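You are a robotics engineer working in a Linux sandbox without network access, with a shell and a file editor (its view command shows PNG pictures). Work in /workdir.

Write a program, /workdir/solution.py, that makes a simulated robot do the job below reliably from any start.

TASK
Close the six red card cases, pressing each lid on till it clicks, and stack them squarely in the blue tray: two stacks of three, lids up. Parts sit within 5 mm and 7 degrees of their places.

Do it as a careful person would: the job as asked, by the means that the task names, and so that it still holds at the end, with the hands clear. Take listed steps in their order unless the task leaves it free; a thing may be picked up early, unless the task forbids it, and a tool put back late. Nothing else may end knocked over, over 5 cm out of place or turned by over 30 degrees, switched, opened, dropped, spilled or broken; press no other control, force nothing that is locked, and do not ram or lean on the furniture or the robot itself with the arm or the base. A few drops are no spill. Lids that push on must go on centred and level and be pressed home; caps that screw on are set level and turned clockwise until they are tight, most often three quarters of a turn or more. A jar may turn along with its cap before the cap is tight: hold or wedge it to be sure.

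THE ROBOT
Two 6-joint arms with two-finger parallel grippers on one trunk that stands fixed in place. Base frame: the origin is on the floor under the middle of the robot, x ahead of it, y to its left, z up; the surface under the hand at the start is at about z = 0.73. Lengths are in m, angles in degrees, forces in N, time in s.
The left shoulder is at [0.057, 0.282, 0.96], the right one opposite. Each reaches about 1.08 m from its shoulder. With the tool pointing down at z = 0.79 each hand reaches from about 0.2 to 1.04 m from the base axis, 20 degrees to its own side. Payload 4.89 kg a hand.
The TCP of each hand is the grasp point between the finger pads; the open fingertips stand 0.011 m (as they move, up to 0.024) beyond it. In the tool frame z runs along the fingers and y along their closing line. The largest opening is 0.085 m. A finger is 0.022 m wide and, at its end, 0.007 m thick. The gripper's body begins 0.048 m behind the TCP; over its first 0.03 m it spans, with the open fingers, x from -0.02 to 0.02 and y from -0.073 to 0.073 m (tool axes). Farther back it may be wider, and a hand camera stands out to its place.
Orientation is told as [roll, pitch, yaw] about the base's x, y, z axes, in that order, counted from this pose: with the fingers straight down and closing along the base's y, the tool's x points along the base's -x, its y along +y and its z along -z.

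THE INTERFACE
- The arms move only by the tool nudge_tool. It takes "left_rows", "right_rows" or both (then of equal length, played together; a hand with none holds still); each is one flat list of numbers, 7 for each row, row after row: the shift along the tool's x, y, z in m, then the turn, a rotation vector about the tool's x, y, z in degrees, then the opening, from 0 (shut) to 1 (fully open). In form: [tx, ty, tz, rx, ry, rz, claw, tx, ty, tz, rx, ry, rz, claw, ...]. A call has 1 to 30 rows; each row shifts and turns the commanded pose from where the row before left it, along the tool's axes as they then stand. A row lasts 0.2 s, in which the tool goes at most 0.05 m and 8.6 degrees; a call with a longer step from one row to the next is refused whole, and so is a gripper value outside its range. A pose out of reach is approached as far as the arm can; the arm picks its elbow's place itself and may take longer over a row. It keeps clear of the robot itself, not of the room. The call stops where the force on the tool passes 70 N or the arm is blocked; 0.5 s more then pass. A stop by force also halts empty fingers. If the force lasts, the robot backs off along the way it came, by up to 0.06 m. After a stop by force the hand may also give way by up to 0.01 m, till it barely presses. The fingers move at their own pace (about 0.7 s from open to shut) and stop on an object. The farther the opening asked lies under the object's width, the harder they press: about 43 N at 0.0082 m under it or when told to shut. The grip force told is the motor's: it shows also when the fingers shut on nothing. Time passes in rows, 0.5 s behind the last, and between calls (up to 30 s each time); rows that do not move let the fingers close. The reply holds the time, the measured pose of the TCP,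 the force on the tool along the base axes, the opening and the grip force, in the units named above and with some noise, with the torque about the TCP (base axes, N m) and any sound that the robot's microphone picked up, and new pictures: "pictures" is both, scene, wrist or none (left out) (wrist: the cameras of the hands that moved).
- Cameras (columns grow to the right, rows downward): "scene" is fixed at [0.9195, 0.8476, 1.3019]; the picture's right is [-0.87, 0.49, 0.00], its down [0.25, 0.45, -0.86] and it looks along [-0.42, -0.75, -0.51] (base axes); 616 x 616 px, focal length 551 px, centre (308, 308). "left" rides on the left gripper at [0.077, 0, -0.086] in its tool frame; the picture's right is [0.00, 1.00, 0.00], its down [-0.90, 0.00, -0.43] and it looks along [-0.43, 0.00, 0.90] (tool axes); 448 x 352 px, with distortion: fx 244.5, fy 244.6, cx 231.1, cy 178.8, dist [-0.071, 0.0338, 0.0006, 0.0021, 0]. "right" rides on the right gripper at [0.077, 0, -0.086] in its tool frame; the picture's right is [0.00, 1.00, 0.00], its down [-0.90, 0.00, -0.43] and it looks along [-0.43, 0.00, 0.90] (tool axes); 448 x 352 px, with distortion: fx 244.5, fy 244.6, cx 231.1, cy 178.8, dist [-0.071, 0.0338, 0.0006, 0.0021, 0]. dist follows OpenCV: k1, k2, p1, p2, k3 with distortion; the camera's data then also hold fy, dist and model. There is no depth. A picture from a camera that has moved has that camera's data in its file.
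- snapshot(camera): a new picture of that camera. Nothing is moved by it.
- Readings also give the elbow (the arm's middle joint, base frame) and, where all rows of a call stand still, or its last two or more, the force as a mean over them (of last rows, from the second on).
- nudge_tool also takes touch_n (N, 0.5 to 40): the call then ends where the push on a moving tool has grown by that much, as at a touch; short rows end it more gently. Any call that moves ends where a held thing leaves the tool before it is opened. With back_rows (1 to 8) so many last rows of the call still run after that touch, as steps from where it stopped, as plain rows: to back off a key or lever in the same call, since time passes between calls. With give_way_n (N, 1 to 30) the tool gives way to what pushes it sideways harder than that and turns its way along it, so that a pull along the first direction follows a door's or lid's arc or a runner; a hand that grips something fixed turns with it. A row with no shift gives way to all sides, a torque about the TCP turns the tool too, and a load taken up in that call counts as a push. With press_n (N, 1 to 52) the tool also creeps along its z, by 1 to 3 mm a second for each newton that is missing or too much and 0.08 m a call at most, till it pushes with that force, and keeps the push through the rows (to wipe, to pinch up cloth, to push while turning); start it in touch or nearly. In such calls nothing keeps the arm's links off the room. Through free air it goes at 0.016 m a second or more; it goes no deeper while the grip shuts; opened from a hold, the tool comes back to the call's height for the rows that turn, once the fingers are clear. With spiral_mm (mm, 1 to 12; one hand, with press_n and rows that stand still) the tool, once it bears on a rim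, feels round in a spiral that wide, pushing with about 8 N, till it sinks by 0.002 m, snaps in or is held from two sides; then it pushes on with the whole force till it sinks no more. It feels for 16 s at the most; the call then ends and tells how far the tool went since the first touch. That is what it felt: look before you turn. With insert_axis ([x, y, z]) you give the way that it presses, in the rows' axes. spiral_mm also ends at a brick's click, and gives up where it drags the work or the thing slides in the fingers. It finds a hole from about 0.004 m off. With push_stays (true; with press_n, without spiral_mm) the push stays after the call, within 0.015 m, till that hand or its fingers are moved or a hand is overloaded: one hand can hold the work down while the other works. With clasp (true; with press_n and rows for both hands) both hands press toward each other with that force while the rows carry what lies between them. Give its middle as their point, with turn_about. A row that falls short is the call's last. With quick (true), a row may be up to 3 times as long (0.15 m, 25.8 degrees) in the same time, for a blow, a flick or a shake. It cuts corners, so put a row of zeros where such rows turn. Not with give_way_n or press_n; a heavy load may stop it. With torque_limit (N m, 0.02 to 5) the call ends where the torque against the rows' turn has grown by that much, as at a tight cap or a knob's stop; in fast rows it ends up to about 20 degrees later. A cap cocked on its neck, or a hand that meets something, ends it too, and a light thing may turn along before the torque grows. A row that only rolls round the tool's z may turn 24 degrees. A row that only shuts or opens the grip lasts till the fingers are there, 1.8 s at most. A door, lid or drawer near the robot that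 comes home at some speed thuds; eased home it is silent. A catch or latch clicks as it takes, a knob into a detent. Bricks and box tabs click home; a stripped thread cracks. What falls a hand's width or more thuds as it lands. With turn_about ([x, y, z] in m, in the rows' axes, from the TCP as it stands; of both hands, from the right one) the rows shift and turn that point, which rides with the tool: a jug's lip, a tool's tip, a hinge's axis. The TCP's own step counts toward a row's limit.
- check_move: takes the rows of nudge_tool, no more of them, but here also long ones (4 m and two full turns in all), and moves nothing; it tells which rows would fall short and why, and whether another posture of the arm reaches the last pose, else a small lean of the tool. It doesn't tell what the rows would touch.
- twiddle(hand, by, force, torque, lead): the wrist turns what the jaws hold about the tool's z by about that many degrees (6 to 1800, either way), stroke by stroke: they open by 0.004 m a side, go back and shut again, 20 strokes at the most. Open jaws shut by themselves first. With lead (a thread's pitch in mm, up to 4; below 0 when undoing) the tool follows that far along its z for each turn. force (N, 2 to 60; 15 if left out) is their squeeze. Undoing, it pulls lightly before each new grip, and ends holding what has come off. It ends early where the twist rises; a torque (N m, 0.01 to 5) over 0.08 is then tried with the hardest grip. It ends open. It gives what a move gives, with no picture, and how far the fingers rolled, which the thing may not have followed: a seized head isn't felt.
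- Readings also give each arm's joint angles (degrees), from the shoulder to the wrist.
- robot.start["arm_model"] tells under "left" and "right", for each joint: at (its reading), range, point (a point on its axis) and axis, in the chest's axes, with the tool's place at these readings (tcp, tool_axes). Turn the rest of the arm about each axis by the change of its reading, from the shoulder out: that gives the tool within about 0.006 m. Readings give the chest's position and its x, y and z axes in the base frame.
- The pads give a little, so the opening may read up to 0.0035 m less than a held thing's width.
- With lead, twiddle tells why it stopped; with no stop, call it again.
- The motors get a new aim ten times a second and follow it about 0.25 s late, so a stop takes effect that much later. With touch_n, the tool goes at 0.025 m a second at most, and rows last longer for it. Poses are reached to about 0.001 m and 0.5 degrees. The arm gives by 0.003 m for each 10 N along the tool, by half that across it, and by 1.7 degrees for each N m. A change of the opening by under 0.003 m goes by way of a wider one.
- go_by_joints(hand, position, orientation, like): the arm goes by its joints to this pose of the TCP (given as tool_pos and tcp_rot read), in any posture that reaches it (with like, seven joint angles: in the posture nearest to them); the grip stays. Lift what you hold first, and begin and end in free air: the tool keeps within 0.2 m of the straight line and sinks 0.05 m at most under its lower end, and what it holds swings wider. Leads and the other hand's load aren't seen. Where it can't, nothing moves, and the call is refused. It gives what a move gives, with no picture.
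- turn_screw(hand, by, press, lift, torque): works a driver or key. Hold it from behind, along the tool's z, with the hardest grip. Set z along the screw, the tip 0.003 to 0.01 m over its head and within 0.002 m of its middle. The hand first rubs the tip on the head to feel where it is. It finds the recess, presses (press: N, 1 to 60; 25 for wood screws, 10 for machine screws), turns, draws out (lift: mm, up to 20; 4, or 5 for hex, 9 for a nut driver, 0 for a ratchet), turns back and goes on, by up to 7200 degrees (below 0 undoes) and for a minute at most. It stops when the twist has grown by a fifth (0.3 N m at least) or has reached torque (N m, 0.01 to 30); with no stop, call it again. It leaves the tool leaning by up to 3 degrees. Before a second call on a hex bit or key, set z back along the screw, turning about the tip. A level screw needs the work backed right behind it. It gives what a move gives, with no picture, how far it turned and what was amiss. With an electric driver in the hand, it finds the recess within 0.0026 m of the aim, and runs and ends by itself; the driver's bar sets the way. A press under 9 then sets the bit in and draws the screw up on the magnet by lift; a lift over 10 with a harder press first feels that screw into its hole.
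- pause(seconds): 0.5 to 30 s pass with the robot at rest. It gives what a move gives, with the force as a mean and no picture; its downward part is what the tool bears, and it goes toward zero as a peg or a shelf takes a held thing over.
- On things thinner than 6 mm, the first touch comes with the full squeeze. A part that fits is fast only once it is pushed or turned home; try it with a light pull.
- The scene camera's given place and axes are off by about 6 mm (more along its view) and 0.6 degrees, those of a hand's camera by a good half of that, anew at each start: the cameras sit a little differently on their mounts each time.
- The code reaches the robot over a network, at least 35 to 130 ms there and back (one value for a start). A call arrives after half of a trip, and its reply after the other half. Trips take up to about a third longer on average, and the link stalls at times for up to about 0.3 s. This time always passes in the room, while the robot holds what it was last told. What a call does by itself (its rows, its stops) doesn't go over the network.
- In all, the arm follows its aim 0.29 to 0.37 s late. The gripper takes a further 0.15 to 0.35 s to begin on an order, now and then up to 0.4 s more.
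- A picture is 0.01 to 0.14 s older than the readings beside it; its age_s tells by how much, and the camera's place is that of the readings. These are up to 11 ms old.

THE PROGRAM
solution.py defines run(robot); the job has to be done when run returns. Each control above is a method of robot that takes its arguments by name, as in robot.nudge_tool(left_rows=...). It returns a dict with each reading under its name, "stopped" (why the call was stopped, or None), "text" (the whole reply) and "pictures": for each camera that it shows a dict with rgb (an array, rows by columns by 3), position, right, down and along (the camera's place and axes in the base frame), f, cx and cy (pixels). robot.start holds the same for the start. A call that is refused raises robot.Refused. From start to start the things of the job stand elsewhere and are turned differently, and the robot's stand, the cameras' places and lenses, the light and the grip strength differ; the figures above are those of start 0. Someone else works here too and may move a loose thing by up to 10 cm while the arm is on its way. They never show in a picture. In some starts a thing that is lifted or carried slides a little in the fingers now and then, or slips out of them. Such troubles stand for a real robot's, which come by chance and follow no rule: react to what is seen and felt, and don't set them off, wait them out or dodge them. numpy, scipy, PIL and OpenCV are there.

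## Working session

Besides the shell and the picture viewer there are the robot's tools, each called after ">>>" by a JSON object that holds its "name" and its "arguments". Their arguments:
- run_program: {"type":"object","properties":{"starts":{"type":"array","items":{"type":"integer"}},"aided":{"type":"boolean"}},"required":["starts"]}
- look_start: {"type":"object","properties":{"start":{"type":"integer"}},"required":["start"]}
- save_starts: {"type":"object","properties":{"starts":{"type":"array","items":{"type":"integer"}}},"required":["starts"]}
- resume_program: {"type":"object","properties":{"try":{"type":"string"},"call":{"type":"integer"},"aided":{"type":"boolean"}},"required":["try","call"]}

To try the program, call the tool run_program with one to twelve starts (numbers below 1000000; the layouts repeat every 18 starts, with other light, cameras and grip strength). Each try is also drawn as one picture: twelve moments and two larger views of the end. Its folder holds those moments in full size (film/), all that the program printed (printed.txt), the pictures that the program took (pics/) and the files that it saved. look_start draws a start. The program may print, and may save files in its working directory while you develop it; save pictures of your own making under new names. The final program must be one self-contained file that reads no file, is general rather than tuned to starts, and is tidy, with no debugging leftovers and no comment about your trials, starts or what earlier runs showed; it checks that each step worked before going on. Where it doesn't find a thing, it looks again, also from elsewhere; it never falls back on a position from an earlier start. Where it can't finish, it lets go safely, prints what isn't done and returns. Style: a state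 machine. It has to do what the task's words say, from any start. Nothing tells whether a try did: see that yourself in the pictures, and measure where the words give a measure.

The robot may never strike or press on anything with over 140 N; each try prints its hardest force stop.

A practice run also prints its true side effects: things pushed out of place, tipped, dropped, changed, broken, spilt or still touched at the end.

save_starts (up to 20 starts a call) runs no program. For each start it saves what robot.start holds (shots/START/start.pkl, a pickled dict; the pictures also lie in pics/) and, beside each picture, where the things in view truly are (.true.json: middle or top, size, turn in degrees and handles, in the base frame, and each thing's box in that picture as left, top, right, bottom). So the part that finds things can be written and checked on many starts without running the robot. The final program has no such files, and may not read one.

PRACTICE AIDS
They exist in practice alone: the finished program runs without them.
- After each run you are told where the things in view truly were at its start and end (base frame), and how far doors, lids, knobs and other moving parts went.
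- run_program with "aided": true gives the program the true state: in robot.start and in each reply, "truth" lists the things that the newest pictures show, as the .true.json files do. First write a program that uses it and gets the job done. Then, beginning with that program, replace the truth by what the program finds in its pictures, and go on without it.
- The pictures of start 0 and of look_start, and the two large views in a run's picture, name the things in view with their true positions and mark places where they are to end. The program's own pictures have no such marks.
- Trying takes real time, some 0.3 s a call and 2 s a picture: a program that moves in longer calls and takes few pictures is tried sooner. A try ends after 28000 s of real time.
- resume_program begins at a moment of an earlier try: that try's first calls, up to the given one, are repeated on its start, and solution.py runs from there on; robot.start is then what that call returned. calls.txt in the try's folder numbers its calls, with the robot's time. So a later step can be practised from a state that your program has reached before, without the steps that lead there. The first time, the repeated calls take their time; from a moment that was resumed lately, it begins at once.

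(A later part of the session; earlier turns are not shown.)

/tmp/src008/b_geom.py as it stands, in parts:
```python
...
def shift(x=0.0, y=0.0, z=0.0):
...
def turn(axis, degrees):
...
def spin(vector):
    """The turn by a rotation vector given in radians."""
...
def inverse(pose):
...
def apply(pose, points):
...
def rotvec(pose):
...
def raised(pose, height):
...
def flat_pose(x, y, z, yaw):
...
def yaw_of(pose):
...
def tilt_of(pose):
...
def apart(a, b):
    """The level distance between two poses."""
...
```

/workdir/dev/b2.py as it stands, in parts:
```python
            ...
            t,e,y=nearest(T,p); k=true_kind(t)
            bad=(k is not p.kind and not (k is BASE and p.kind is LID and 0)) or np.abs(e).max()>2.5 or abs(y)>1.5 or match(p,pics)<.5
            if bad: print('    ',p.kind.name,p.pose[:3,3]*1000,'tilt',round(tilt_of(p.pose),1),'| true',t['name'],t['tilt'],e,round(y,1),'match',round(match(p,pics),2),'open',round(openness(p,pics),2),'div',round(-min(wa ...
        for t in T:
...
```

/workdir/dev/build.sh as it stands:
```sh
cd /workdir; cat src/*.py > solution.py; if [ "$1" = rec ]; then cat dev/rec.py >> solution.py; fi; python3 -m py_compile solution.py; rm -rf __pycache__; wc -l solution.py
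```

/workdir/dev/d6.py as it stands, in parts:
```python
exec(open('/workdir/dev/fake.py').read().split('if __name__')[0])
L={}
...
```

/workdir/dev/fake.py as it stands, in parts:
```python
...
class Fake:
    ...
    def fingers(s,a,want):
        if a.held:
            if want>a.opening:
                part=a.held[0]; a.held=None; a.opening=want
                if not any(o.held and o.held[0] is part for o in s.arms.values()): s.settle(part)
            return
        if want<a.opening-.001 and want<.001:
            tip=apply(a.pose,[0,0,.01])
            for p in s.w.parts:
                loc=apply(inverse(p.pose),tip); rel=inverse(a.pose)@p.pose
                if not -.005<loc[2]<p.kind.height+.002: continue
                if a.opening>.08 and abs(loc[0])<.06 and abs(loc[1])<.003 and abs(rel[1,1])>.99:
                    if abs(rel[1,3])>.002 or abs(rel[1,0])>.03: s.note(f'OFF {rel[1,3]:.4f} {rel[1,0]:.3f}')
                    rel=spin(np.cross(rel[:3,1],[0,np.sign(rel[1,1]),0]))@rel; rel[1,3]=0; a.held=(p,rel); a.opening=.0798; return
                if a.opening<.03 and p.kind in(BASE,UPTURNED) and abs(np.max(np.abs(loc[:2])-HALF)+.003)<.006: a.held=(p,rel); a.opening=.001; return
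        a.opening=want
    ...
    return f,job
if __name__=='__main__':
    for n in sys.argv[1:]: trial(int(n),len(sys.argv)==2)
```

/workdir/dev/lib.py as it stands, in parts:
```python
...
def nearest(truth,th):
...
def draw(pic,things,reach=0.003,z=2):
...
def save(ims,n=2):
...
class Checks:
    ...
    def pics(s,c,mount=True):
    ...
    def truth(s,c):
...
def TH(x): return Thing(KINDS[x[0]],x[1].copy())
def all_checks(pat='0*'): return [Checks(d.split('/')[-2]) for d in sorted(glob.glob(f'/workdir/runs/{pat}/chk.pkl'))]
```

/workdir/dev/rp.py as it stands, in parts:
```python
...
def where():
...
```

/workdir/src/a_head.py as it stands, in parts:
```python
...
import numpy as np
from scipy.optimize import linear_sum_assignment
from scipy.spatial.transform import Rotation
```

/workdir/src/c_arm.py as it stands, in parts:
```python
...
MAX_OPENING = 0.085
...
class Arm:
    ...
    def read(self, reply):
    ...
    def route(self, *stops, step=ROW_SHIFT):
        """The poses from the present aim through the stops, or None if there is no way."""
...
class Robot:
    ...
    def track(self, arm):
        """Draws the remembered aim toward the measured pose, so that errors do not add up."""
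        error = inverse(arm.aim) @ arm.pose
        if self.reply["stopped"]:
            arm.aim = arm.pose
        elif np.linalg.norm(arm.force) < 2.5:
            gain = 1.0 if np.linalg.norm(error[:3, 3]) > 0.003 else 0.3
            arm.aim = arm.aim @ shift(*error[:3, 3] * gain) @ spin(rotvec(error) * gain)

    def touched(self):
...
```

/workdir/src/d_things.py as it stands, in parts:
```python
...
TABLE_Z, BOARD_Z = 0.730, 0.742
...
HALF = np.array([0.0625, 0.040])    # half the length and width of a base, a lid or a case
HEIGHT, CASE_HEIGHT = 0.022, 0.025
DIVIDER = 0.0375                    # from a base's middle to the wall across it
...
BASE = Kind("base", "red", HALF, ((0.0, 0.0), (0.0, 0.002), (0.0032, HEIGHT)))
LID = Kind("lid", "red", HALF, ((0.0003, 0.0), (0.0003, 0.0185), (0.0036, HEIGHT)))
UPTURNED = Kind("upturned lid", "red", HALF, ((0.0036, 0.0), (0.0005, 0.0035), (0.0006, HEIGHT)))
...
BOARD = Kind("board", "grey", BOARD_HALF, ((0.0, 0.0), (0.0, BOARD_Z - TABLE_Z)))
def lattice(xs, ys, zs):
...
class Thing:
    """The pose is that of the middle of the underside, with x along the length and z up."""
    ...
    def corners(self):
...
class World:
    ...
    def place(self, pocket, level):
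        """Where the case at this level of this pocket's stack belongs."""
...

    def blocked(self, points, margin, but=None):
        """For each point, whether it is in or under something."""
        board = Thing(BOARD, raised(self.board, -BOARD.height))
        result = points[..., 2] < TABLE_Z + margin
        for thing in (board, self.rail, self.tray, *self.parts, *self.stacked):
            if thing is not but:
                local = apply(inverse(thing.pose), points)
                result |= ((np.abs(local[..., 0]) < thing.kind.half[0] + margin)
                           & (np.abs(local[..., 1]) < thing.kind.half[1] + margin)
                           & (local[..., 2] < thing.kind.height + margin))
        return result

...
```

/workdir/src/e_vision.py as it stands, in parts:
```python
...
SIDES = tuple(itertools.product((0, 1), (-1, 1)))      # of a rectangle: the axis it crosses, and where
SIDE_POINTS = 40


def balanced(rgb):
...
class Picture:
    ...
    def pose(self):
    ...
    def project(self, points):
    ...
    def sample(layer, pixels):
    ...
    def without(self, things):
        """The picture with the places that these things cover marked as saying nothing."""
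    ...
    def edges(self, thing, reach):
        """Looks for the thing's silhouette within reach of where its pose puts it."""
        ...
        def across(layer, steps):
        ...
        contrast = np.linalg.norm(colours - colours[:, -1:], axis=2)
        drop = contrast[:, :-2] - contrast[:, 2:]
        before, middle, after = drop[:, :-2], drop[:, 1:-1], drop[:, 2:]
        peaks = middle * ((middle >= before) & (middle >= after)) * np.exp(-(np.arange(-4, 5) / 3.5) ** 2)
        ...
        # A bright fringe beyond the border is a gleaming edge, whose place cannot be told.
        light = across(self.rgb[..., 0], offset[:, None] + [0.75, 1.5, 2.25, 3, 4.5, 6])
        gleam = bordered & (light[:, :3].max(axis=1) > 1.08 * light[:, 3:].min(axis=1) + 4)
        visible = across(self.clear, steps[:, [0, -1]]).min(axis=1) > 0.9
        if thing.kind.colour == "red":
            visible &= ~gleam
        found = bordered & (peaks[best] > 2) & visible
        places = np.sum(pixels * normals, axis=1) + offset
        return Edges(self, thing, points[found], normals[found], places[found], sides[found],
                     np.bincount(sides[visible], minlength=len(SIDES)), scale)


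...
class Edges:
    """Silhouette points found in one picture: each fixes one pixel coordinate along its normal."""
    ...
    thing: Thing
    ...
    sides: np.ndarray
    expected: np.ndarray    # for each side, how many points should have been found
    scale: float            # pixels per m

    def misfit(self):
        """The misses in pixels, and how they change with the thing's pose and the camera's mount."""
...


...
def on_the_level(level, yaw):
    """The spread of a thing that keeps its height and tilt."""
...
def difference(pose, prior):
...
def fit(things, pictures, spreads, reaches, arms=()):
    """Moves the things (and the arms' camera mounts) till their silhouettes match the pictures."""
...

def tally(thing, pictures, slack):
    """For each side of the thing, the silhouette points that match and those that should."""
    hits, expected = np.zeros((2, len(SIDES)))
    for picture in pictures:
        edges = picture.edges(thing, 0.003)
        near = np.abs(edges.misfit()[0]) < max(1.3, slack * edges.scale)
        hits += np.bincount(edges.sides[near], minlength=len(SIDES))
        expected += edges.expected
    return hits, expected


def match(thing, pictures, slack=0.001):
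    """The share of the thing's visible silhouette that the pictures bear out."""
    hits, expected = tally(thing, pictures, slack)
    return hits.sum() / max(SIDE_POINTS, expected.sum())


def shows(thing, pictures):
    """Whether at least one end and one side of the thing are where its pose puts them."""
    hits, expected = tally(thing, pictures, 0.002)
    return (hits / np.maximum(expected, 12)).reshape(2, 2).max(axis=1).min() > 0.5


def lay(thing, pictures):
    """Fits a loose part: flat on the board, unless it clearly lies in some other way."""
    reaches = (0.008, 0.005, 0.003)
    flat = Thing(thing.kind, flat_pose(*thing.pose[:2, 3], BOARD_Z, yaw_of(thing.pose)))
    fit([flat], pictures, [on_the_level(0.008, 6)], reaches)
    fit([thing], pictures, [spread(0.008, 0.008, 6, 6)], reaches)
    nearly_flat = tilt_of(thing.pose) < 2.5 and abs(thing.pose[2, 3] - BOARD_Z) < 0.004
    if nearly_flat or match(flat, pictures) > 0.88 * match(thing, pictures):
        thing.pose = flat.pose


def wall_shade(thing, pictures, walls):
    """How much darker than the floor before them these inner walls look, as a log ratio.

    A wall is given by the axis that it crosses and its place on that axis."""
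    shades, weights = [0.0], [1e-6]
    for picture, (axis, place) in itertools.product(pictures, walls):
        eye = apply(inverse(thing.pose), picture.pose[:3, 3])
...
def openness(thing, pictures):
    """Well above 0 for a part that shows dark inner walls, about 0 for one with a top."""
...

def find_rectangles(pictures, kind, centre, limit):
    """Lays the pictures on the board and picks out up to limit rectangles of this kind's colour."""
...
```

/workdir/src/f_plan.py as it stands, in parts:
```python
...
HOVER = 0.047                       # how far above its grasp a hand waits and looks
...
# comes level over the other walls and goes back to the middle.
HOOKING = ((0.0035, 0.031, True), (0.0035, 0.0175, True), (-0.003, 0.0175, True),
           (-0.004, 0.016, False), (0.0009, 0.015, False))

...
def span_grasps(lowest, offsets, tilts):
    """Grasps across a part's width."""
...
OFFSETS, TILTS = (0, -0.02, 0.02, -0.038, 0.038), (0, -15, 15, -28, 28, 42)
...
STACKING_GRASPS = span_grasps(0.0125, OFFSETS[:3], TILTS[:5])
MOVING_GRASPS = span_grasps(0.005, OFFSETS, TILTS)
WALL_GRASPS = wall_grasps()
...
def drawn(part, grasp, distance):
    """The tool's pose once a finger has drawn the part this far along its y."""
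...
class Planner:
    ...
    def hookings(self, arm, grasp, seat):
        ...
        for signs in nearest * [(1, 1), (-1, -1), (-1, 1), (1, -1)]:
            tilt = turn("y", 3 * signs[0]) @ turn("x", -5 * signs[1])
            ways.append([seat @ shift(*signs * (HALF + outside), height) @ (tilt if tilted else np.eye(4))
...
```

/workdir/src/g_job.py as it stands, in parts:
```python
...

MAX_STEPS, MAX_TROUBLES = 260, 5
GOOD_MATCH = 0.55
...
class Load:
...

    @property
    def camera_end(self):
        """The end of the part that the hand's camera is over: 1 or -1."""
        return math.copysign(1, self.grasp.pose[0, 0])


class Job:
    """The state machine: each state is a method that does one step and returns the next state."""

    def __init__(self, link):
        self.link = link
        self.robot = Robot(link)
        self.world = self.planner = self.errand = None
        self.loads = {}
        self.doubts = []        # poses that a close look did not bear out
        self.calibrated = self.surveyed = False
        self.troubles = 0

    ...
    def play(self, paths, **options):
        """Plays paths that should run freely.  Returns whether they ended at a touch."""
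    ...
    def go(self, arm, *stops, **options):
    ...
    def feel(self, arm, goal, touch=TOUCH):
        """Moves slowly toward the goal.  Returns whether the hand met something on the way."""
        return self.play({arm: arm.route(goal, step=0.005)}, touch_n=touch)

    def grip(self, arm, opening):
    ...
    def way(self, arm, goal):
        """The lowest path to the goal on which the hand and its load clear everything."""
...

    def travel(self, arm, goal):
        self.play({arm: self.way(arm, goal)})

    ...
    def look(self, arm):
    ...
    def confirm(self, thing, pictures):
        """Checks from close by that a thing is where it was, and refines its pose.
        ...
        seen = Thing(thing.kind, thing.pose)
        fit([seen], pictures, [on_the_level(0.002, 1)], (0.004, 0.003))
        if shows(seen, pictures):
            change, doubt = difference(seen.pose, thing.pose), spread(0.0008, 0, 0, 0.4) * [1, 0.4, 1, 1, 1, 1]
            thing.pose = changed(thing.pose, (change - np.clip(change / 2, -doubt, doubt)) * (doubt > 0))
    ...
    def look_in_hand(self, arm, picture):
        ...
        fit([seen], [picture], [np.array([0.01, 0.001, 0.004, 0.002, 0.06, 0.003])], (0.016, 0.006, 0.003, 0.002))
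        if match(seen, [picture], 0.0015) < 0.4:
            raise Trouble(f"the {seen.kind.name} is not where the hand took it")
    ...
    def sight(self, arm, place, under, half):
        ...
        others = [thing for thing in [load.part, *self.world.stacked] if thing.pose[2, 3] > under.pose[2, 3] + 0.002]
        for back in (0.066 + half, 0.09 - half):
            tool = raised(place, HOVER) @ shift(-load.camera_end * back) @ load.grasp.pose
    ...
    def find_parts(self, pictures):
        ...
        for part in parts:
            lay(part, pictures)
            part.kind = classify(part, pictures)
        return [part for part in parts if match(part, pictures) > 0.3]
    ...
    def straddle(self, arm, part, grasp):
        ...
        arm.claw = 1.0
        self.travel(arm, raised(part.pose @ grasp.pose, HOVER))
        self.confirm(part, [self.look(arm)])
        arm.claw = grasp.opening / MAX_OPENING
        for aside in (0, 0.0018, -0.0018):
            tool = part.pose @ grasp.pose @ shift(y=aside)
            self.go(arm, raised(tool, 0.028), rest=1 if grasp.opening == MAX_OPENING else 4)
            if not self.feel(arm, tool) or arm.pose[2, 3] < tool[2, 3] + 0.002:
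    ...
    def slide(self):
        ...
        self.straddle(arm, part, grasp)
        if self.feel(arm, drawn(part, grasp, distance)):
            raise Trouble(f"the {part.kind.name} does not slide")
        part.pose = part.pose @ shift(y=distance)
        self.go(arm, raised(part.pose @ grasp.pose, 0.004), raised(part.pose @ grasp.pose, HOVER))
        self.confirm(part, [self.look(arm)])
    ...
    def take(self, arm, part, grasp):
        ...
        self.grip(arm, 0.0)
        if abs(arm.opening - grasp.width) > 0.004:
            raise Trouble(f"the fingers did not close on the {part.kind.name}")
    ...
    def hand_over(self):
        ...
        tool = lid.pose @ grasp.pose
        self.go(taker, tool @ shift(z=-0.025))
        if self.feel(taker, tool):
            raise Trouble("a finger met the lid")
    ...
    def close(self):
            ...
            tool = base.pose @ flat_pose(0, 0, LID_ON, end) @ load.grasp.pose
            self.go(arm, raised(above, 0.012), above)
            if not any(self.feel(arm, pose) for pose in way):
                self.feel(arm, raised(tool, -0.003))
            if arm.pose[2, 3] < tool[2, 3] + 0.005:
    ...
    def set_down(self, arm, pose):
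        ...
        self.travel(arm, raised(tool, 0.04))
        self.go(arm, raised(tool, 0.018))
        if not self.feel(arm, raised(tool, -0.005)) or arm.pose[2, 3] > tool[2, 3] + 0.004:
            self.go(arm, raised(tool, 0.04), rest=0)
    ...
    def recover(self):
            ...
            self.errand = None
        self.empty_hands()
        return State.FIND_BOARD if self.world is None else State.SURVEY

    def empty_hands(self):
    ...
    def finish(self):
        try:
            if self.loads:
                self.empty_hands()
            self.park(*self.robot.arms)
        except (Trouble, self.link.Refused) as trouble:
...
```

```bash
cd /workdir && cat > dev/c4.py <<'EOF'
exec(open('/workdir/dev/lib.py').read())
np.set_printoptions(precision=1,suppress=True,linewidth=200)
ims=[]
for C in all_checks(sys.argv[1]):
    for c in C.all:
        if c['what']=='look_in_hand':
            th=TH(c['thing']); p,=C.pics(c); p=p.without([TH(x) for x in c['parts']+c['stacked']])
            seen=TH(c['thing'])
            fit([seen],[p],[np.array([0.01, 0.001, 0.004, 0.002, 0.06, 0.003])], (0.016, 0.006, 0.003, 0.002))
            d=difference(seen.pose,th.pose); t,e,y=nearest([t for t in C.truth(c) if 'lid' in t['name']],seen)
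            print(C.run,p.i,c['ok'],d[:3]*1000,np.degrees(d[3:]),'tilt',round(tilt_of(seen.pose),1),'err',e,t['tilt'],*tally(seen,[p],.0015))
            if not c['ok'] or tilt_of(seen.pose)>2: ims+=[draw(p,[th],.004,z=1),draw(p,[seen],.004,z=1)]
save(ims,4)
EOF
OMP_NUM_THREADS=1 python3 dev/c4.py '010*'
```

```text
010_start54 64 True [-0.8  0.2 -1.5] [ 0.  -0.3 -0. ] tilt 0.4 err [-0.1 -1.1  0.1] 0 [40.  6. 20. 15.] [40.  7. 20. 15.]
010_start54 93 True [-0.7 -0.1 -0. ] [0.  0.1 0. ] tilt 0.2 err [-0.1  0.7  0.4] 1 [ 3. 19.  0. 10.] [10. 19.  0. 10.]
010_start54 113 True [-0.2  0.5 -0.3] [-0.   0.3 -0. ] tilt 0.4 err [-0.8 -0.8 -0.8] 0 [ 5. 25. 12. 11.] [ 6. 25. 12. 11.]
010_start54 220 True [ 0.3 -0.3  0.2] [ 0.  -0.3  0. ] tilt 0.6 err [-0.2  0.2  0.5] 0 [ 9. 21. 16.  3.] [ 9. 21. 16.  3.]
010_start55 101 True [ 1.2 -0.8  0.9] [-0.  -0.2  0. ] tilt 0.1 err [ 0.5  2.3 -0.2] 0 [8. 0. 7. 1.] [10.  9.  7.  1.]
010_start55 131 True [-2.4 -1.7 -0.5] [ 0. -1.  0.] tilt 1.2 err [ 2.4 -0.8 -0.9] 1 [ 0. 20. 12. 10.] [ 0. 20. 20. 10.]
010_start55 138 True [ 0.8 -0.6 -2. ] [ 0.  -0.3  0. ] tilt 0.4 err [ 2.5 -0.   0.2] 0 [ 0. 39. 13. 11.] [ 0. 39. 22. 11.]
010_start55 183 True [-0.7  0.6  0.3] [ 0.  -0.4  0. ] tilt 0.4 err [-1.  -0.6  0.1] 0 [ 0.  8.  6. 15.] [ 0.  8.  6. 17.]
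010_start55 204 True [-0.8  0.5  0.4] [0. 0. 0.] tilt 0.3 err [ 0.4 -1.7 -0. ] 0 [ 0.  7. 14. 12.] [ 0.  7. 16. 12.]
010_start55 224 True [ 0.1 -0.9 -0.5] [ 0.   0.4 -0. ] tilt 0.4 err [ 0.9  1.7 -0. ] 0 [ 7. 13. 11. 13.] [ 7. 13. 11. 13.]
010_start55 332 True [-0.2 -0.6  0.6] [-0.   0.3  0. ] tilt 0.5 err [0.7 0.6 0.7] 0 [17.  1. 16.  8.] [18.  1. 16.  8.]
010_start67 164 True [ 0.7  0.9 -0.2] [ 0.  -0.5  0. ] tilt 0.7 err [-0.5 -1.5 -0.3] 0 [40.  7. 18. 14.] [40.  8. 18. 14.]
010_start67 193 True [-1.   0.1 -0.3] [ 0.  -0.1  0. ] tilt 0.1 err [0.5 0.9 0.1] 0 [ 0. 34.  1.  7.] [ 0. 38.  1. 13.]
010_start67 202 False [-1.3  0.1 -0.4] [0.  0.5 0. ] tilt 0.4 err [ 0.   0.8 -0.4] 1 [0. 6. 1. 7.] [ 0. 19.  1. 15.]
010_start67 237 True [-0.1  0.2  0.4] [-0.  -0.2  0. ] tilt 0.5 err [-0.5 -0.6 -0.1] 0 [ 0. 10.  5. 11.] [ 0. 10. 11. 19.]
```

View /workdir/w.png

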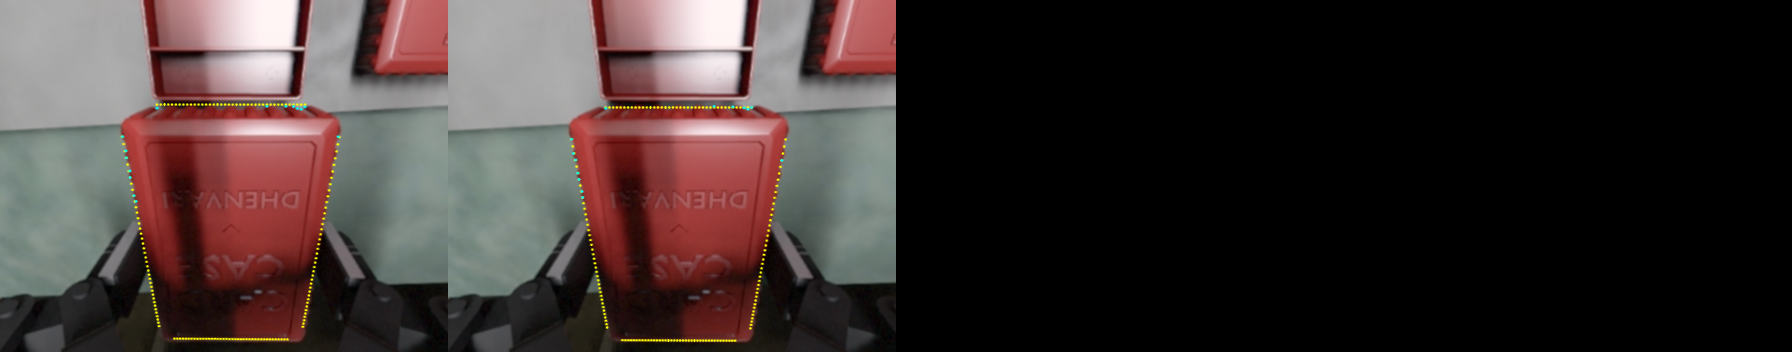

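```bash
cd /workdir && cat dev/c3.py; python3 - <<'EOF'
import re
p='/workdir/src/e_vision.py'; s=open(p).read()
s=s.replace('''        light = across(self.rgb[..., 0], offset[:, None] + [0.75, 1.5, 2.25, 3, 4.5, 6])
        gleam = bordered & (light[:, :3].max(axis=1) > 1.08 * light[:, 3:].min(axis=1) + 4)
        visible = across(self.clear, steps[:, [0, -1]]).min(axis=1) > 0.9
        if thing.kind.colour == "red":
            visible &= ~gleam
        found = bordered & (peaks[best] > 2) & visible
        places = np.sum(pixels * normals, axis=1) + offset
        return Edges(self, thing, points[found], normals[found], places[found], sides[found],
                     np.bincount(sides[visible], minlength=len(SIDES)), scale)
''','''        light = across(self.rgb[..., 0], offset[:, None] + [-1.5, 0.75, 1.5, 2.25, 3, 4.5, 6])
        around = np.maximum(light[:, 0] * INSIDE, light[:, 4:].min(axis=1))
        gleam = bordered & (light[:, 1:4].max(axis=1) > 1.08 * around + 4) & (thing.kind.colour == "red")
        visible = across(self.clear, steps[:, [0, -1]]).min(axis=1) > 0.9
        found = bordered & (peaks[best] > 2) & visible & ~gleam
        places = np.sum(pixels * normals, axis=1) + offset
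        return Edges(self, thing, points[found], normals[found], places[found], sides[found],
                     np.bincount(sides[visible], minlength=len(SIDES)),
                     np.bincount(sides[visible & gleam], minlength=len(SIDES)), scale)
''')
s=s.replace('''    expected: np.ndarray    # for each side, how many points should have been found
''','''    visible: np.ndarray     # for each side, how many points were in view
    gleaming: np.ndarray    # and how many of these were passed over
''')
s=s.replace("expected += edges.expected","expected += edges.visible - edges.gleaming")
s=s.replace("SIDE_POINTS = 40\n","SIDE_POINTS = 40\nINSIDE=1\n")
open(p,'w').write(s)
EOF
cat > dev/c5.py <<'EOF'
exec(open('/workdir/dev/lib.py').read())
np.set_printoptions(precision=2,suppress=True,linewidth=200)
R={0:[],.85:[],1:[]}; N={k:[] for k in R}
for C in all_checks(sys.argv[1]):
    for c in C.all:
        if c['what']!='confirm' or c['thing'][0]=='stacking tray': continue
        th=TH(c['thing']); pics=C.pics(c); T=C.truth(c); t,e,y=nearest(T,th)
        if np.abs(e).max()>6 or t['tilt'] not in(0,180): continue
        others=[TH(x) for x in c['parts'] if apart(x[1],th.pose)>.01]
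        pics=[p.without(others) for p in pics]
        for INSIDE in R:
            seen=TH(c['thing']); fit([seen],pics,[on_the_level(.002,1)],(.004,.003))
            t,e,y=nearest(T,seen)
            R[INSIDE].append((C.run+pics[0].arm.name,e,y,seen.pose[:3,:3],th.kind.name,len(pics))); N[INSIDE].append(tally(seen,pics,.0015)[0])
for k,L in R.items():
    off={g:np.median([x[1] for x in L if x[0]==g],axis=0) for g in {x[0] for x in L}}
    for kind,n in(('lid',1),('upturned lid',1),('base',1),('base',2)):
        E=np.array([[*((x[1]-off[x[0]])@x[3])[:2],x[2]] for x in L if x[4]==kind and x[5]==n])
        print(k,kind,n,len(E),'rms',np.sqrt((E**2).mean(0)),'max',np.abs(E).max(0))
    print(np.mean(N[k],axis=0))
EOF
OMP_NUM_THREADS=1 python3 dev/c5.py '010*'
```

```text
exec(open('/workdir/dev/lib.py').read())
np.set_printoptions(precision=1,suppress=True,linewidth=200)
ims=[]
for C in all_checks('010*'):
    for c in C.all:
        if c['what']=='confirm' and c['where'].startswith('slide') and c['thing'][0]!='lid':
            th=TH(c['thing']); p=C.pics(c)[0]; t,e,y=nearest(C.truth(c),th)
            tt=Thing(th.kind,flat_pose(*t['centre'][:2],BOARD_Z,t['yaw']))
            ed=p.edges(tt,.008); m=ed.misfit()[0]; eye=apply(inverse(tt.pose),p.pose[:3,3])
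            print(C.run,p.i,th.kind.name[:4],'eye',eye*1000,'miss px',np.array([np.median(m[ed.sides==k]) if (ed.sides==k).sum()>3 else np.nan for k in range(4)]),'mount',difference(p.arm.mount,np.eye(4))*[1e3,1e3,1e3,57,57,57],'age',C.D['log'][p.i][2]['pictures'][p.arm.name].get('age_s'))
            if th.kind is UPTURNED or len(ims)<2: ims.append(draw(p,[tt],.008,z=4)[240:640,560:1280])
save(ims[:8],2)
0 lid 1 14 rms [0.8  0.38 0.19] max [2.09 0.63 0.4 ]
0 upturned lid 1 14 rms [1.   0.42 0.23] max [2.3  0.74 0.61]
0 base 1 19 rms [0.48 0.4  0.27] max [1.14 0.91 0.51]
0 base 2 14 rms [0.69 1.15 0.91] max [1.55 2.87 3.23]
[18.02 16.2  15.97 17.07]
0.85 lid 1 14 rms [0.98 0.38 0.18] max [2.32 0.94 0.27]
0.85 upturned lid 1 14 rms [1.28 0.38 0.22] max [2.89 0.97 0.39]
0.85 base 1 19 rms [0.42 0.42 0.3 ] max [0.95 0.9  0.66]
0.85 base 2 14 rms [0.94 0.51 0.48] max [2.07 0.82 1.02]
[28.13 26.75 30.2  23.57]
1 lid 1 14 rms [0.78 0.34 0.17] max [2.44 0.83 0.3 ]
1 upturned lid 1 14 rms [1.33 0.35 0.22] max [3.19 0.78 0.52]
1 base 1 19 rms [0.45 0.38 0.29] max [0.97 0.82 0.65]
1 base 2 14 rms [0.97 0.54 0.47] max [2.19 0.78 1.02]
[31.07 27.97 31.84 24.74]
```

```bash
cd /workdir && python3 - <<'EOF'
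def edit(path,*pairs):
    s=open(path).read()
    for a,b in pairs:
        assert s.count(a)==1,(path,a,s.count(a))
        s=s.replace(a,b)
    open(path,'w').write(s)
open('/workdir/dev/ed.py','w').write('''def edit(path,*pairs):
    path='/workdir/'+path
    s=open(path).read()
    for a,b in pairs:
        assert s.count(a)==1,(path,a,s.count(a))
        s=s.replace(a,b)
    open(path,'w').write(s)
def between(path,a,b):
    s=open('/workdir/'+path).read(); i=s.index(a); return s[i:s.index(b,i)]
''')
exec(open('/workdir/dev/ed.py').read())
V='src/e_vision.py'
edit(V,("INSIDE=1\n",""),("light[:, 0] * INSIDE","light[:, 0]"),
(between(V,"def tally(","def wall_shade"),'''def tally(thing, pictures, slack):
    """For each side of the thing, the silhouette points that match and those that are in view."""
    hits, visible = np.zeros((2, len(SIDES)))
    for picture in pictures:
        edges = picture.edges(thing, max(slack, 0.003))
        near = np.abs(edges.misfit()[0]) < max(1.3, slack * edges.scale)
        hits += np.bincount(edges.sides[near], minlength=len(SIDES)) + edges.gleaming
        visible += edges.visible
    return hits, visible


def match(thing, pictures, slack=0.001):
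    """The share of the thing's visible silhouette that the pictures bear out."""
    hits, visible = tally(thing, pictures, slack)
    return hits.sum() / max(SIDE_POINTS, visible.sum())


def belied(thing, pictures):
    """Whether the thing's ends, or its sides, are in view but not where its pose puts them."""
    hits, visible = (counts.reshape(2, 2).sum(axis=1) + 12 for counts in tally(thing, pictures, 0.005))
    return np.any(hits < 0.55 * visible)


def lay(part, pictures, world, under=()):
    """Fits a loose part as it rests on the furniture and on the parts under it.

    One whose middle is near an edge may lie flat or be tipped over it."""
    options = []
    for lean in ((0, 0), (-0.007, 0), (0.007, 0), (0, -0.007), (0, 0.007)):
        start = world.rest(part.pose, under, lean)
        if not any(np.allclose(start, other, atol=0.01) for other, _ in options):
            option = Thing(part.kind, start)
            for reach in (0.008, 0.005, 0.003):
                fit([option], pictures, [on_the_level(0.008, 6)], [reach])
                option.pose = world.rest(option.pose, under, lean)
            options.append((start, option))
    part.pose = max((option for _, option in options),
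                    key=lambda option: match(option, pictures) + 0.05 * option.lies_flat).pose


'''),
(between(V,"def wall_shade","def find_rectangles"),'''def openness(part, pictures):
    """How much darker the part's inner walls look than its floor: about 0 for one with a top."""
    shades, weights = [0.0], [1e-6]
    for picture, (axis, sign) in itertools.product(pictures, SIDES):
        eye = apply(inverse(part.pose), picture.pose[:3, 3])
        wall = sign * (HALF[axis] - 0.004)
        slope = sign * (wall - eye[axis]) / (eye[2] - HEIGHT)
        if not 0.1 < slope < 1.3:
            continue
        points = np.zeros((2, 12, 3))
        points[..., 1 - axis] = np.linspace(-0.023, 0.023, 12)
        points[..., axis] = [[wall], [wall - sign * 0.0055]]
        points[..., 2] = [[0.012], [0.002]]
        pixels = picture.project(apply(part.pose, points))
        visible = picture.sample(picture.clear, pixels).min(axis=0) > 0.9
        light = np.log(picture.sample(picture.rgb, pixels).mean(axis=2) + 3)
        if visible.sum() > 5:
            shades.append(np.median((light[1] - light[0])[visible]))
            weights.append(min(slope, 0.6) ** 2 / (eye @ eye))
    return np.average(shades, weights=weights)


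def division(part, pictures, place):
    """How sharp a line a wall across an open part would draw on its floor at this place."""
    lines, weights = [0.0], [1e-6]
    for picture in pictures:
        eye = apply(inverse(part.pose), picture.pose[:3, 3])
        pixel = np.linalg.norm(eye) / picture.lens[0, 0]
        inner = HALF - 0.0065 - 2 * pixel
        near, far, top = (rim + (rim - eye[:2]) * HEIGHT / (eye[2] - HEIGHT) for rim in (-inner, inner, place))
        low, high = np.maximum(-inner, near), np.minimum(inner, far)    # the floor that is in view
        margin = 0.003 + 3 * pixel
        xs = np.arange(max(low[0], min(place, top[0]) - margin), min(high[0], max(place, top[0]) + margin), pixel / 2)
        if high[1] - low[1] < 0.02 or len(xs) < 9 or not any(xs[4] < x < xs[-4] for x in (place, top[0])):
            continue
        floor = lattice(xs, np.linspace(low[1], high[1], 15), [0.001]).reshape(-1, 15, 3)
        pixels = picture.project(apply(part.pose, floor))
        visible = picture.sample(picture.clear, pixels).min(axis=0) > 0.9
        if visible.sum() > 7:
            light = np.log(picture.sample(picture.rgb, pixels).mean(axis=2) + 8)[:, visible]
            lines.append(np.abs(np.median(light[:-8] - 2 * light[4:-4] + light[8:], axis=1)).max())
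            weights.append(pixel ** -2)
    return np.average(lines, weights=weights)


def classify(part, pictures):
    """A base has a wall across it; an upturned lid is open but has none."""
    if openness(part, pictures) < 0.36:
        return LID
    return BASE if max(division(part, pictures, place) for place in (-DIVIDER, DIVIDER)) > 0.2 else UPTURNED


'''))
edit('src/a_head.py',("import linear_sum_assignment","import linear_sum_assignment, linprog"))
edit('src/d_things.py',('''    def blocked(self, points, margin, but=None):
        """For each point, whether it is in or under something."""
        board = Thing(BOARD, raised(self.board, -BOARD.height))
        result = points[..., 2] < TABLE_Z + margin
        for thing in (board, self.rail, self.tray, *self.parts, *self.stacked):
''','''    @property
    def furniture(self):
        return [Thing(BOARD, raised(self.board, -BOARD.height)), self.rail, self.tray, *self.stacked]

    def rest(self, pose, under=(), lean=(0, 0)):
        """The pose of a part that has come to rest there, its weight at lean from its middle."""
        flat = flat_pose(*pose[:2, 3], 0, yaw_of(pose))
        foot = lattice(np.linspace(-HALF[0], HALF[0], 41), np.linspace(-HALF[1], HALF[1], 27), [1.0])
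        heights = np.max([thing.top_at(apply(flat, foot)) for thing in (*self.furniture, *under)], axis=0)
        along, across, height = linprog([*lean, 1], A_ub=-foot, b_ub=-heights, bounds=(None, None)).x
        return flat @ shift(z=height) @ spin(np.arctan([across, -along, 0]))

    def blocked(self, points, margin, but=None):
        """For each point, whether it is in or under something."""
        result = points[..., 2] < TABLE_Z + margin
        for thing in (*self.furniture, *self.parts):
'''),('''    @property
    def lies_flat(self):''','''    def top_at(self, points):
        """The height of the thing's top at each point's place, and the table's beside it."""
        local, up = apply(inverse(self.pose), points), self.pose[2, :3]
        rise = (self.kind.height - local[:, 2]) / up[2]
        over = np.all(np.abs(local[:, :2] + rise[:, None] * up[:2]) < self.kind.half, axis=1)
        return np.where(over, points[:, 2] + rise, TABLE_Z)

    @property
    def lies_flat(self):'''))
edit('src/c_arm.py',('''            gain = 1.0 if np.linalg.norm(error[:3, 3]) > 0.003 else 0.3
            arm.aim = arm.aim @ shift(*error[:3, 3] * gain) @ spin(rotvec(error) * gain)
''','''            gain = 1.0 if np.linalg.norm(error[:3, 3]) > 0.003 else 0.75
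            arm.aim = arm.aim @ shift(*error[:3, 3] * gain) @ spin(rotvec(error) * gain ** 2)
'''))
edit('src/f_plan.py',('''HOOKING = ((0.0035, 0.031, True), (0.0035, 0.0175, True), (-0.003, 0.0175, True),
           (-0.004, 0.016, False), (0.0009, 0.015, False))''','''HOOKING = ((0.0035, 0.027, True), (0.0035, 0.017, True), (-0.003, 0.017, True),
           (-0.004, 0.016, False), (0.0009, 0.015, False))'''),
('turn("y", 3 * signs[0]) @ turn("x", -5 * signs[1])','turn("y", 4 * signs[0]) @ turn("x", -6.5 * signs[1])'),
("span_grasps(0.005, OFFSETS, TILTS)","span_grasps(0.0065, OFFSETS, TILTS)"))
J='src/g_job.py'
edit(J,('''        return self.play({arm: arm.route(goal, step=0.005)}, touch_n=touch)
''','''        return self.play({arm: arm.route(goal, step=0.0017)}, touch_n=touch)

    def settle(self, arm, goal):
        """Goes to a pose nearby, and makes up for what the move misses it by."""
        for _ in range(3):
            self.go(arm, goal)
            if np.linalg.norm(difference(arm.pose, goal)[:3]) < 0.0009:
                break
'''),
('''        fit([seen], pictures, [on_the_level(0.002, 1)], (0.004, 0.003))
        if shows(seen, pictures):
''','''        pictures = [picture.without([part for part in self.world.parts if part is not thing]) for picture in pictures]
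        fit([seen], pictures, [on_the_level(0.002, 1)], (0.005, 0.003))
        if not belied(seen, pictures):
'''),
("if match(seen, [picture], 0.0015) < 0.4:","if belied(seen, [picture]):"),
("(0.066 + half, 0.09 - half)","(0.071 + half, 0.09 - half)"),
("            lay(part, pictures)\n","            lay(part, pictures, self.world)\n"),
('''        self.travel(arm, raised(part.pose @ grasp.pose, HOVER))
        self.confirm(part, [self.look(arm)])
        arm.claw = grasp.opening / MAX_OPENING
''','''        self.travel(arm, raised(part.pose @ grasp.pose, HOVER), rest=2)
        self.confirm(part, [self.look(arm)])
        if grasp.opening < MAX_OPENING:
            self.grip(arm, grasp.opening)
'''),
("self.go(arm, raised(tool, 0.028), rest=1 if grasp.opening == MAX_OPENING else 4)","self.settle(arm, raised(tool, 0.022))"),
('''    def travel(self, arm, goal):
        self.play({arm: self.way(arm, goal)})''','''    def travel(self, arm, goal, **options):
        self.play({arm: self.way(arm, goal)}, **options)'''),
("if self.feel(arm, drawn(part, grasp, distance)):","if self.feel(arm, drawn(part, grasp, distance), touch=8):"),
("raised(part.pose @ grasp.pose, 0.004), raised(part.pose @ grasp.pose, HOVER))","raised(part.pose @ grasp.pose, 0.004), raised(part.pose @ grasp.pose, HOVER), rest=2)"),
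("if abs(arm.opening - grasp.width) > 0.004:","if not grasp.width - 0.009 < arm.opening < grasp.width + 0.004:"),
("        self.go(taker, tool @ shift(z=-0.025))\n","        self.settle(taker, tool @ shift(z=-0.022))\n"),
('''            self.go(arm, raised(above, 0.012), above)
            if not any(self.feel(arm, pose) for pose in way):
''','''            self.go(arm, raised(above, 0.01))
            self.settle(arm, above)
            if not any(self.feel(arm, pose, touch=4.5) for pose in way):
'''),
("        self.go(arm, raised(tool, 0.018))\n","        self.settle(arm, raised(tool, 0.014))\n"),
('''            if self.loads:
                self.empty_hands()
''','''            self.empty_hands()
'''))
edit('dev/fake.py',("a.held=(p,rel); a.opening=.0798; return","a.held=(p,rel); a.opening=.0743 if p.kind is BASE else .0798; return"))
EOF
export OMP_NUM_THREADS=1; sed -i "s/,'div',round(-min(wall_shade(p,pics,\[(0,s\*DIVIDER)\]) for s in(-1,1)),2))/,'div',round(max(division(p,pics,x) for x in(-DIVIDER,DIVIDER)),2))/; s/k is BASE and p.kind is LID and 0/k is BASE and p.kind is LID and len(parts)<12/" dev/b2.py; time (python3 dev/b2.py '010_start5*' > /tmp/a.txt &  python3 dev/b2.py '010_start6*' > /tmp/b.txt; wait); cat /tmp/a.txt /tmp/b.txt
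```

```text
010_start54 23 14 cal False found 12 truth 12 {'base': 6, 'lid': 4, 'upturned lid': 2}
010_start54 152 14 cal True found 9 truth 12 {'base': 3, 'lid': 6, 'upturned lid': 0}
010_start54 175 14 cal True found 9 truth 12 {'base': 3, 'lid': 6, 'upturned lid': 0}
010_start54 204 14 cal True found 9 truth 12 {'base': 3, 'lid': 6, 'upturned lid': 0}
010_start54 259 14 cal True found 8 truth 12 {'base': 2, 'lid': 6, 'upturned lid': 0}
010_start54 289 14 cal True found 8 truth 12 {'base': 2, 'lid': 6, 'upturned lid': 0}
010_start55 23 14 cal False found 12 truth 12 {'base': 6, 'lid': 4, 'upturned lid': 2}
     base [ 781.6 -341.9  740.7] tilt 9.2 | true red case base 9 [ 2.6  0.4 -0.4] -0.0 match 0.91 open 0.73 div 0.27
010_start55 62 14 cal True found 12 truth 12 {'base': 6, 'lid': 4, 'upturned lid': 2}
     base [ 781.8 -341.6  740.7] tilt 9.2 | true red case base 9 [ 2.8  0.7 -0.4] -0.2 match 0.91 open 0.78 div 0.41
010_start55 174 14 cal True found 10 truth 12 {'base': 4, 'lid': 6, 'upturned lid': 0}
     lid [759.5 -93.4 742. ] tilt 0.0 | true red case lid 0 [2.5 0.6 0. ] 0.2 match 0.86 open -0.0 div 0.06
     base [ 781.5 -341.8  740.7] tilt 9.2 | true red case base 9 [ 2.5  0.4 -0.4] 0.1 match 0.91 open 0.71 div 0.35
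010_start55 259 14 cal True found 7 truth 12 {'base': 1, 'lid': 6, 'upturned lid': 0}
     base [ 781.7 -341.9  740.7] tilt 9.2 | true red case base 9 [ 2.7  0.4 -0.4] -0.3 match 0.94 open 0.67 div 0.52
010_start55 288 14 cal True found 7 truth 12 {'base': 1, 'lid': 6, 'upturned lid': 0}
     lid [658.5 -97.7 742. ] tilt 0.0 | true red case base 0 [2.5 1.3 0. ] -0.3 match 0.94 open 0.06 div 0.1
010_start55 311 14 cal True found 7 truth 12 {'base': 1, 'lid': 6, 'upturned lid': 0}
010_start64 23 14 cal False found 12 truth 12 {'base': 6, 'lid': 4, 'upturned lid': 2}
010_start64 58 14 cal True found 12 truth 12 {'base': 6, 'lid': 4, 'upturned lid': 2}
010_start64 81 14 cal True found 12 truth 12 {'base': 6, 'lid': 4, 'upturned lid': 2}
010_start64 104 14 cal True found 12 truth 12 {'base': 6, 'lid': 4, 'upturned lid': 2}
010_start64 127 14 cal True found 12 truth 12 {'base': 6, 'lid': 4, 'upturned lid': 2}
010_start64 152 14 cal True found 12 truth 12 {'base': 6, 'lid': 4, 'upturned lid': 2}
010_start67 23 14 cal False found 12 truth 12 {'base': 6, 'lid': 4, 'upturned lid': 2}
010_start67 60 14 cal True found 12 truth 12 {'base': 6, 'lid': 4, 'upturned lid': 2}
010_start67 88 14 cal True found 12 truth 12 {'base': 6, 'lid': 4, 'upturned lid': 2}
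010_start67 111 14 cal True found 12 truth 12 {'base': 6, 'lid': 4, 'upturned lid': 2}
010_start67 145 14 cal True found 12 truth 12 {'base': 6, 'lid': 4, 'upturned lid': 2}
010_start67 228 14 cal True found 11 truth 12 {'base': 5, 'lid': 6, 'upturned lid': 0}
real	2m0.505s
user	3m29.204s
sys	0m2.968s
```

```bash
cd /workdir && export OMP_NUM_THREADS=1; (python3 dev/fake.py 5 > /tmp/a.txt 2>&1 &  python3 dev/fake.py 8 > /tmp/b.txt 2>&1; wait); cat /tmp/a.txt /tmp/b.txt
```

```text
Drb [ 0.916 -0.355  0.742] -29.4 0.009000000000000001
Drl [ 0.918 -0.195  0.742] -29.4 0.010500000000000002
Dlu [0.917 0.365 0.742] -28.4 0.010500000000000002
Dlb [0.813 0.396 0.742] -29.6 0.010500000000000002
Hl32 [0.906 0.364 0.742] -15.4 None
HAND_OVER: out of reach
RECOVER: there is no free spot to set the part down
RECOVER: there is no free spot to set the part down
RECOVER: there is no free spot to set the part down
RECOVER: there is no free spot to set the part down
RECOVER: there is no free spot to set the part down
FINISH: there is no free spot to set the part down
Not done: 6 cases are not stacked, and 6 of them are not closed.
5 FAIL 104s calls 44 pics 26 cpu 22 Drb Drl Dlu Dlb Hl32 []
Dlb [0.749 0.22  0.742] -29.5 -0.019500000000000003
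Drb [ 0.573 -0.298  0.742] -29.3 0.009000000000000001
Dll [0.952 0.43  0.742] -28.0 0.010500000000000002
SLIDE: the lid does not slide
Dll4 [0.952 0.43  0.742] -23.0 0.012000000000000004
Hr32 [ 0.492 -0.219  0.742] -15.1 None
Cr [0.552 0.052 0.742] 1.9 None
Cl [0.892 0.18  0.742] 5.2 None
Mlb [ 0.343 -0.188  0.741] -18.3 [ 0.429 -0.153  0.742]
Cl [0.948 0.441 0.742] 12.5 None
Mlb15 [1.004 0.293 0.742] -13.3 [0.67  0.087 0.742]
Mlu45w [1.083 0.21  0.742] -6.1 [0.918 0.206 0.742]
MOVE: there is no free spot to set the part down
RECOVER: there is no free spot to set the part down
RECOVER: there is no free spot to set the part down
RECOVER: there is no free spot to set the part down
RECOVER: there is no free spot to set the part down
FINISH: there is no free spot to set the part down
Not done: 6 cases are not stacked, and 2 of them are not closed.
8 FAIL 481s calls 237 pics 51 cpu 58 Dlb Drb Dll Dll4 Hr32 Cr Cl Mlb Cl Mlb15 Mlu45w []
```

```bash
cd /workdir && cat > dev/lay.py <<'EOF'
exec(open('/workdir/dev/fake.py').read().split("if __name__")[0])
ims=[]
for n in map(int,sys.argv[1:]):
    f=Fake(n); im=np.full((400,560,3),255,np.uint8)
    px=lambda P:np.int32(np.column_stack([280-P[:,1]*450,400-(P[:,0]-.3)*450]))
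    for th,c in [(Thing(BOARD,f.w.board),(200,200,200)),(f.w.rail,(170,140,90)),(f.w.tray,(90,130,200))]+[(p,{BASE:(120,0,0),LID:(255,60,60),UPTURNED:(255,160,0)}[p.kind]) for p in f.w.parts]:
        cv2.fillConvexPoly(im,cv2.convexHull(px(th.corners())),c)
    for s in(-1,1): cv2.circle(im,tuple(px(np.array([[.06,.42*s]]))[0].tolist()),int(.925*450),(0,150,0),1)
    cv2.putText(im,str(n),(5,20),0,.7,(0,0,0)); ims.append(im)
save(ims,3)
EOF
python3 dev/lay.py 5 6 8 11 15 16
```

```text
(no output)
```

View /workdir/w.png

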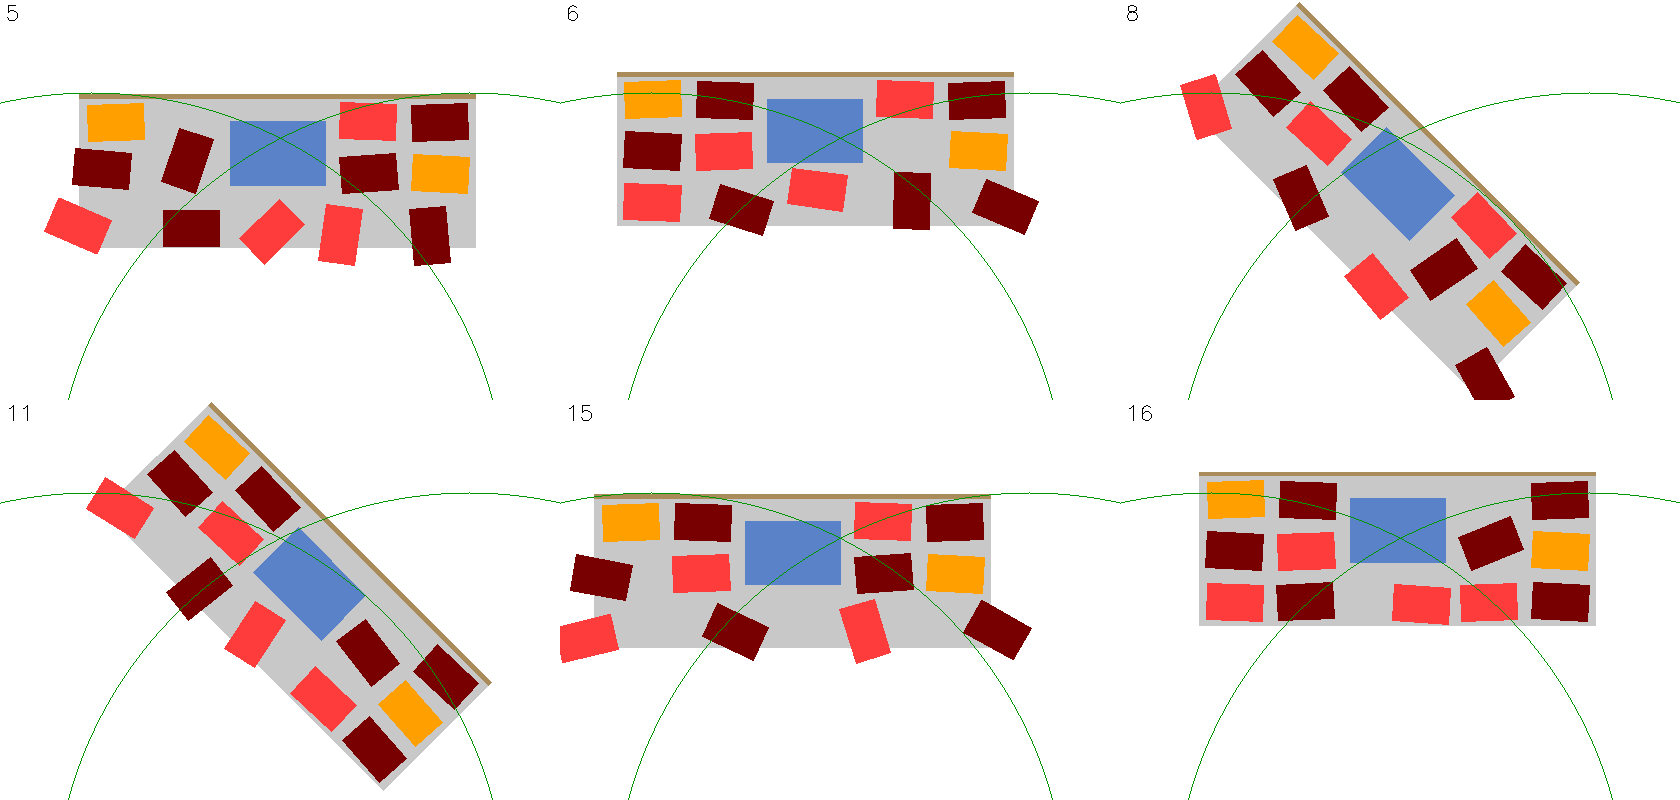

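```bash
cd /workdir && sed -i 's/^MAX_STEPS, MAX_TROUBLES = 260, 5/MAX_STEPS, MAX_TROUBLES = 260, 6/' src/g_job.py && export OMP_NUM_THREADS=1 && (python3 dev/fake.py 0 2 > /tmp/a.txt 2>&1 &  python3 dev/fake.py 1 3 > /tmp/b.txt 2>&1; wait); cat /tmp/a.txt /tmp/b.txt; sh dev/build.sh rec
```

```text
Done: six closed cases stand in the tray, in two stacks of three.
0 OK 541s calls 271 pics 84 cpu 33 Drb Drl Dlb Dlu Hl32 Hr32 Cl Cr Mrb Cl Mrb Cr Sr Sl Sl Sr Sl Sr []
Done: six closed cases stand in the tray, in two stacks of three.
2 OK 517s calls 258 pics 80 cpu 29 Dlb Dlu Drb Drl Drb Hr32 Hl32 Cr Cl Cr Mrb Cl Sl Sl Sl Sl Sr Sr15 ['OFF -0.0012 0.031']
Done: six closed cases stand in the tray, in two stacks of three.
1 OK 502s calls 257 pics 83 cpu 32 Dlb Dlb Dlu Drl Hr32 Hl32 Cl Cl Cr Mrb Cl Sl Sl Sl Sl Sl Sl []
Done: six closed cases stand in the tray, in two stacks of three.
3 OK 521s calls 257 pics 84 cpu 31 Dlb Dlu Drb Drl Dlb Hr32 Hl32 Cl Cl Cr Cl Sl Sl Sl Sr Sl Sr []
1526 solution.py
```

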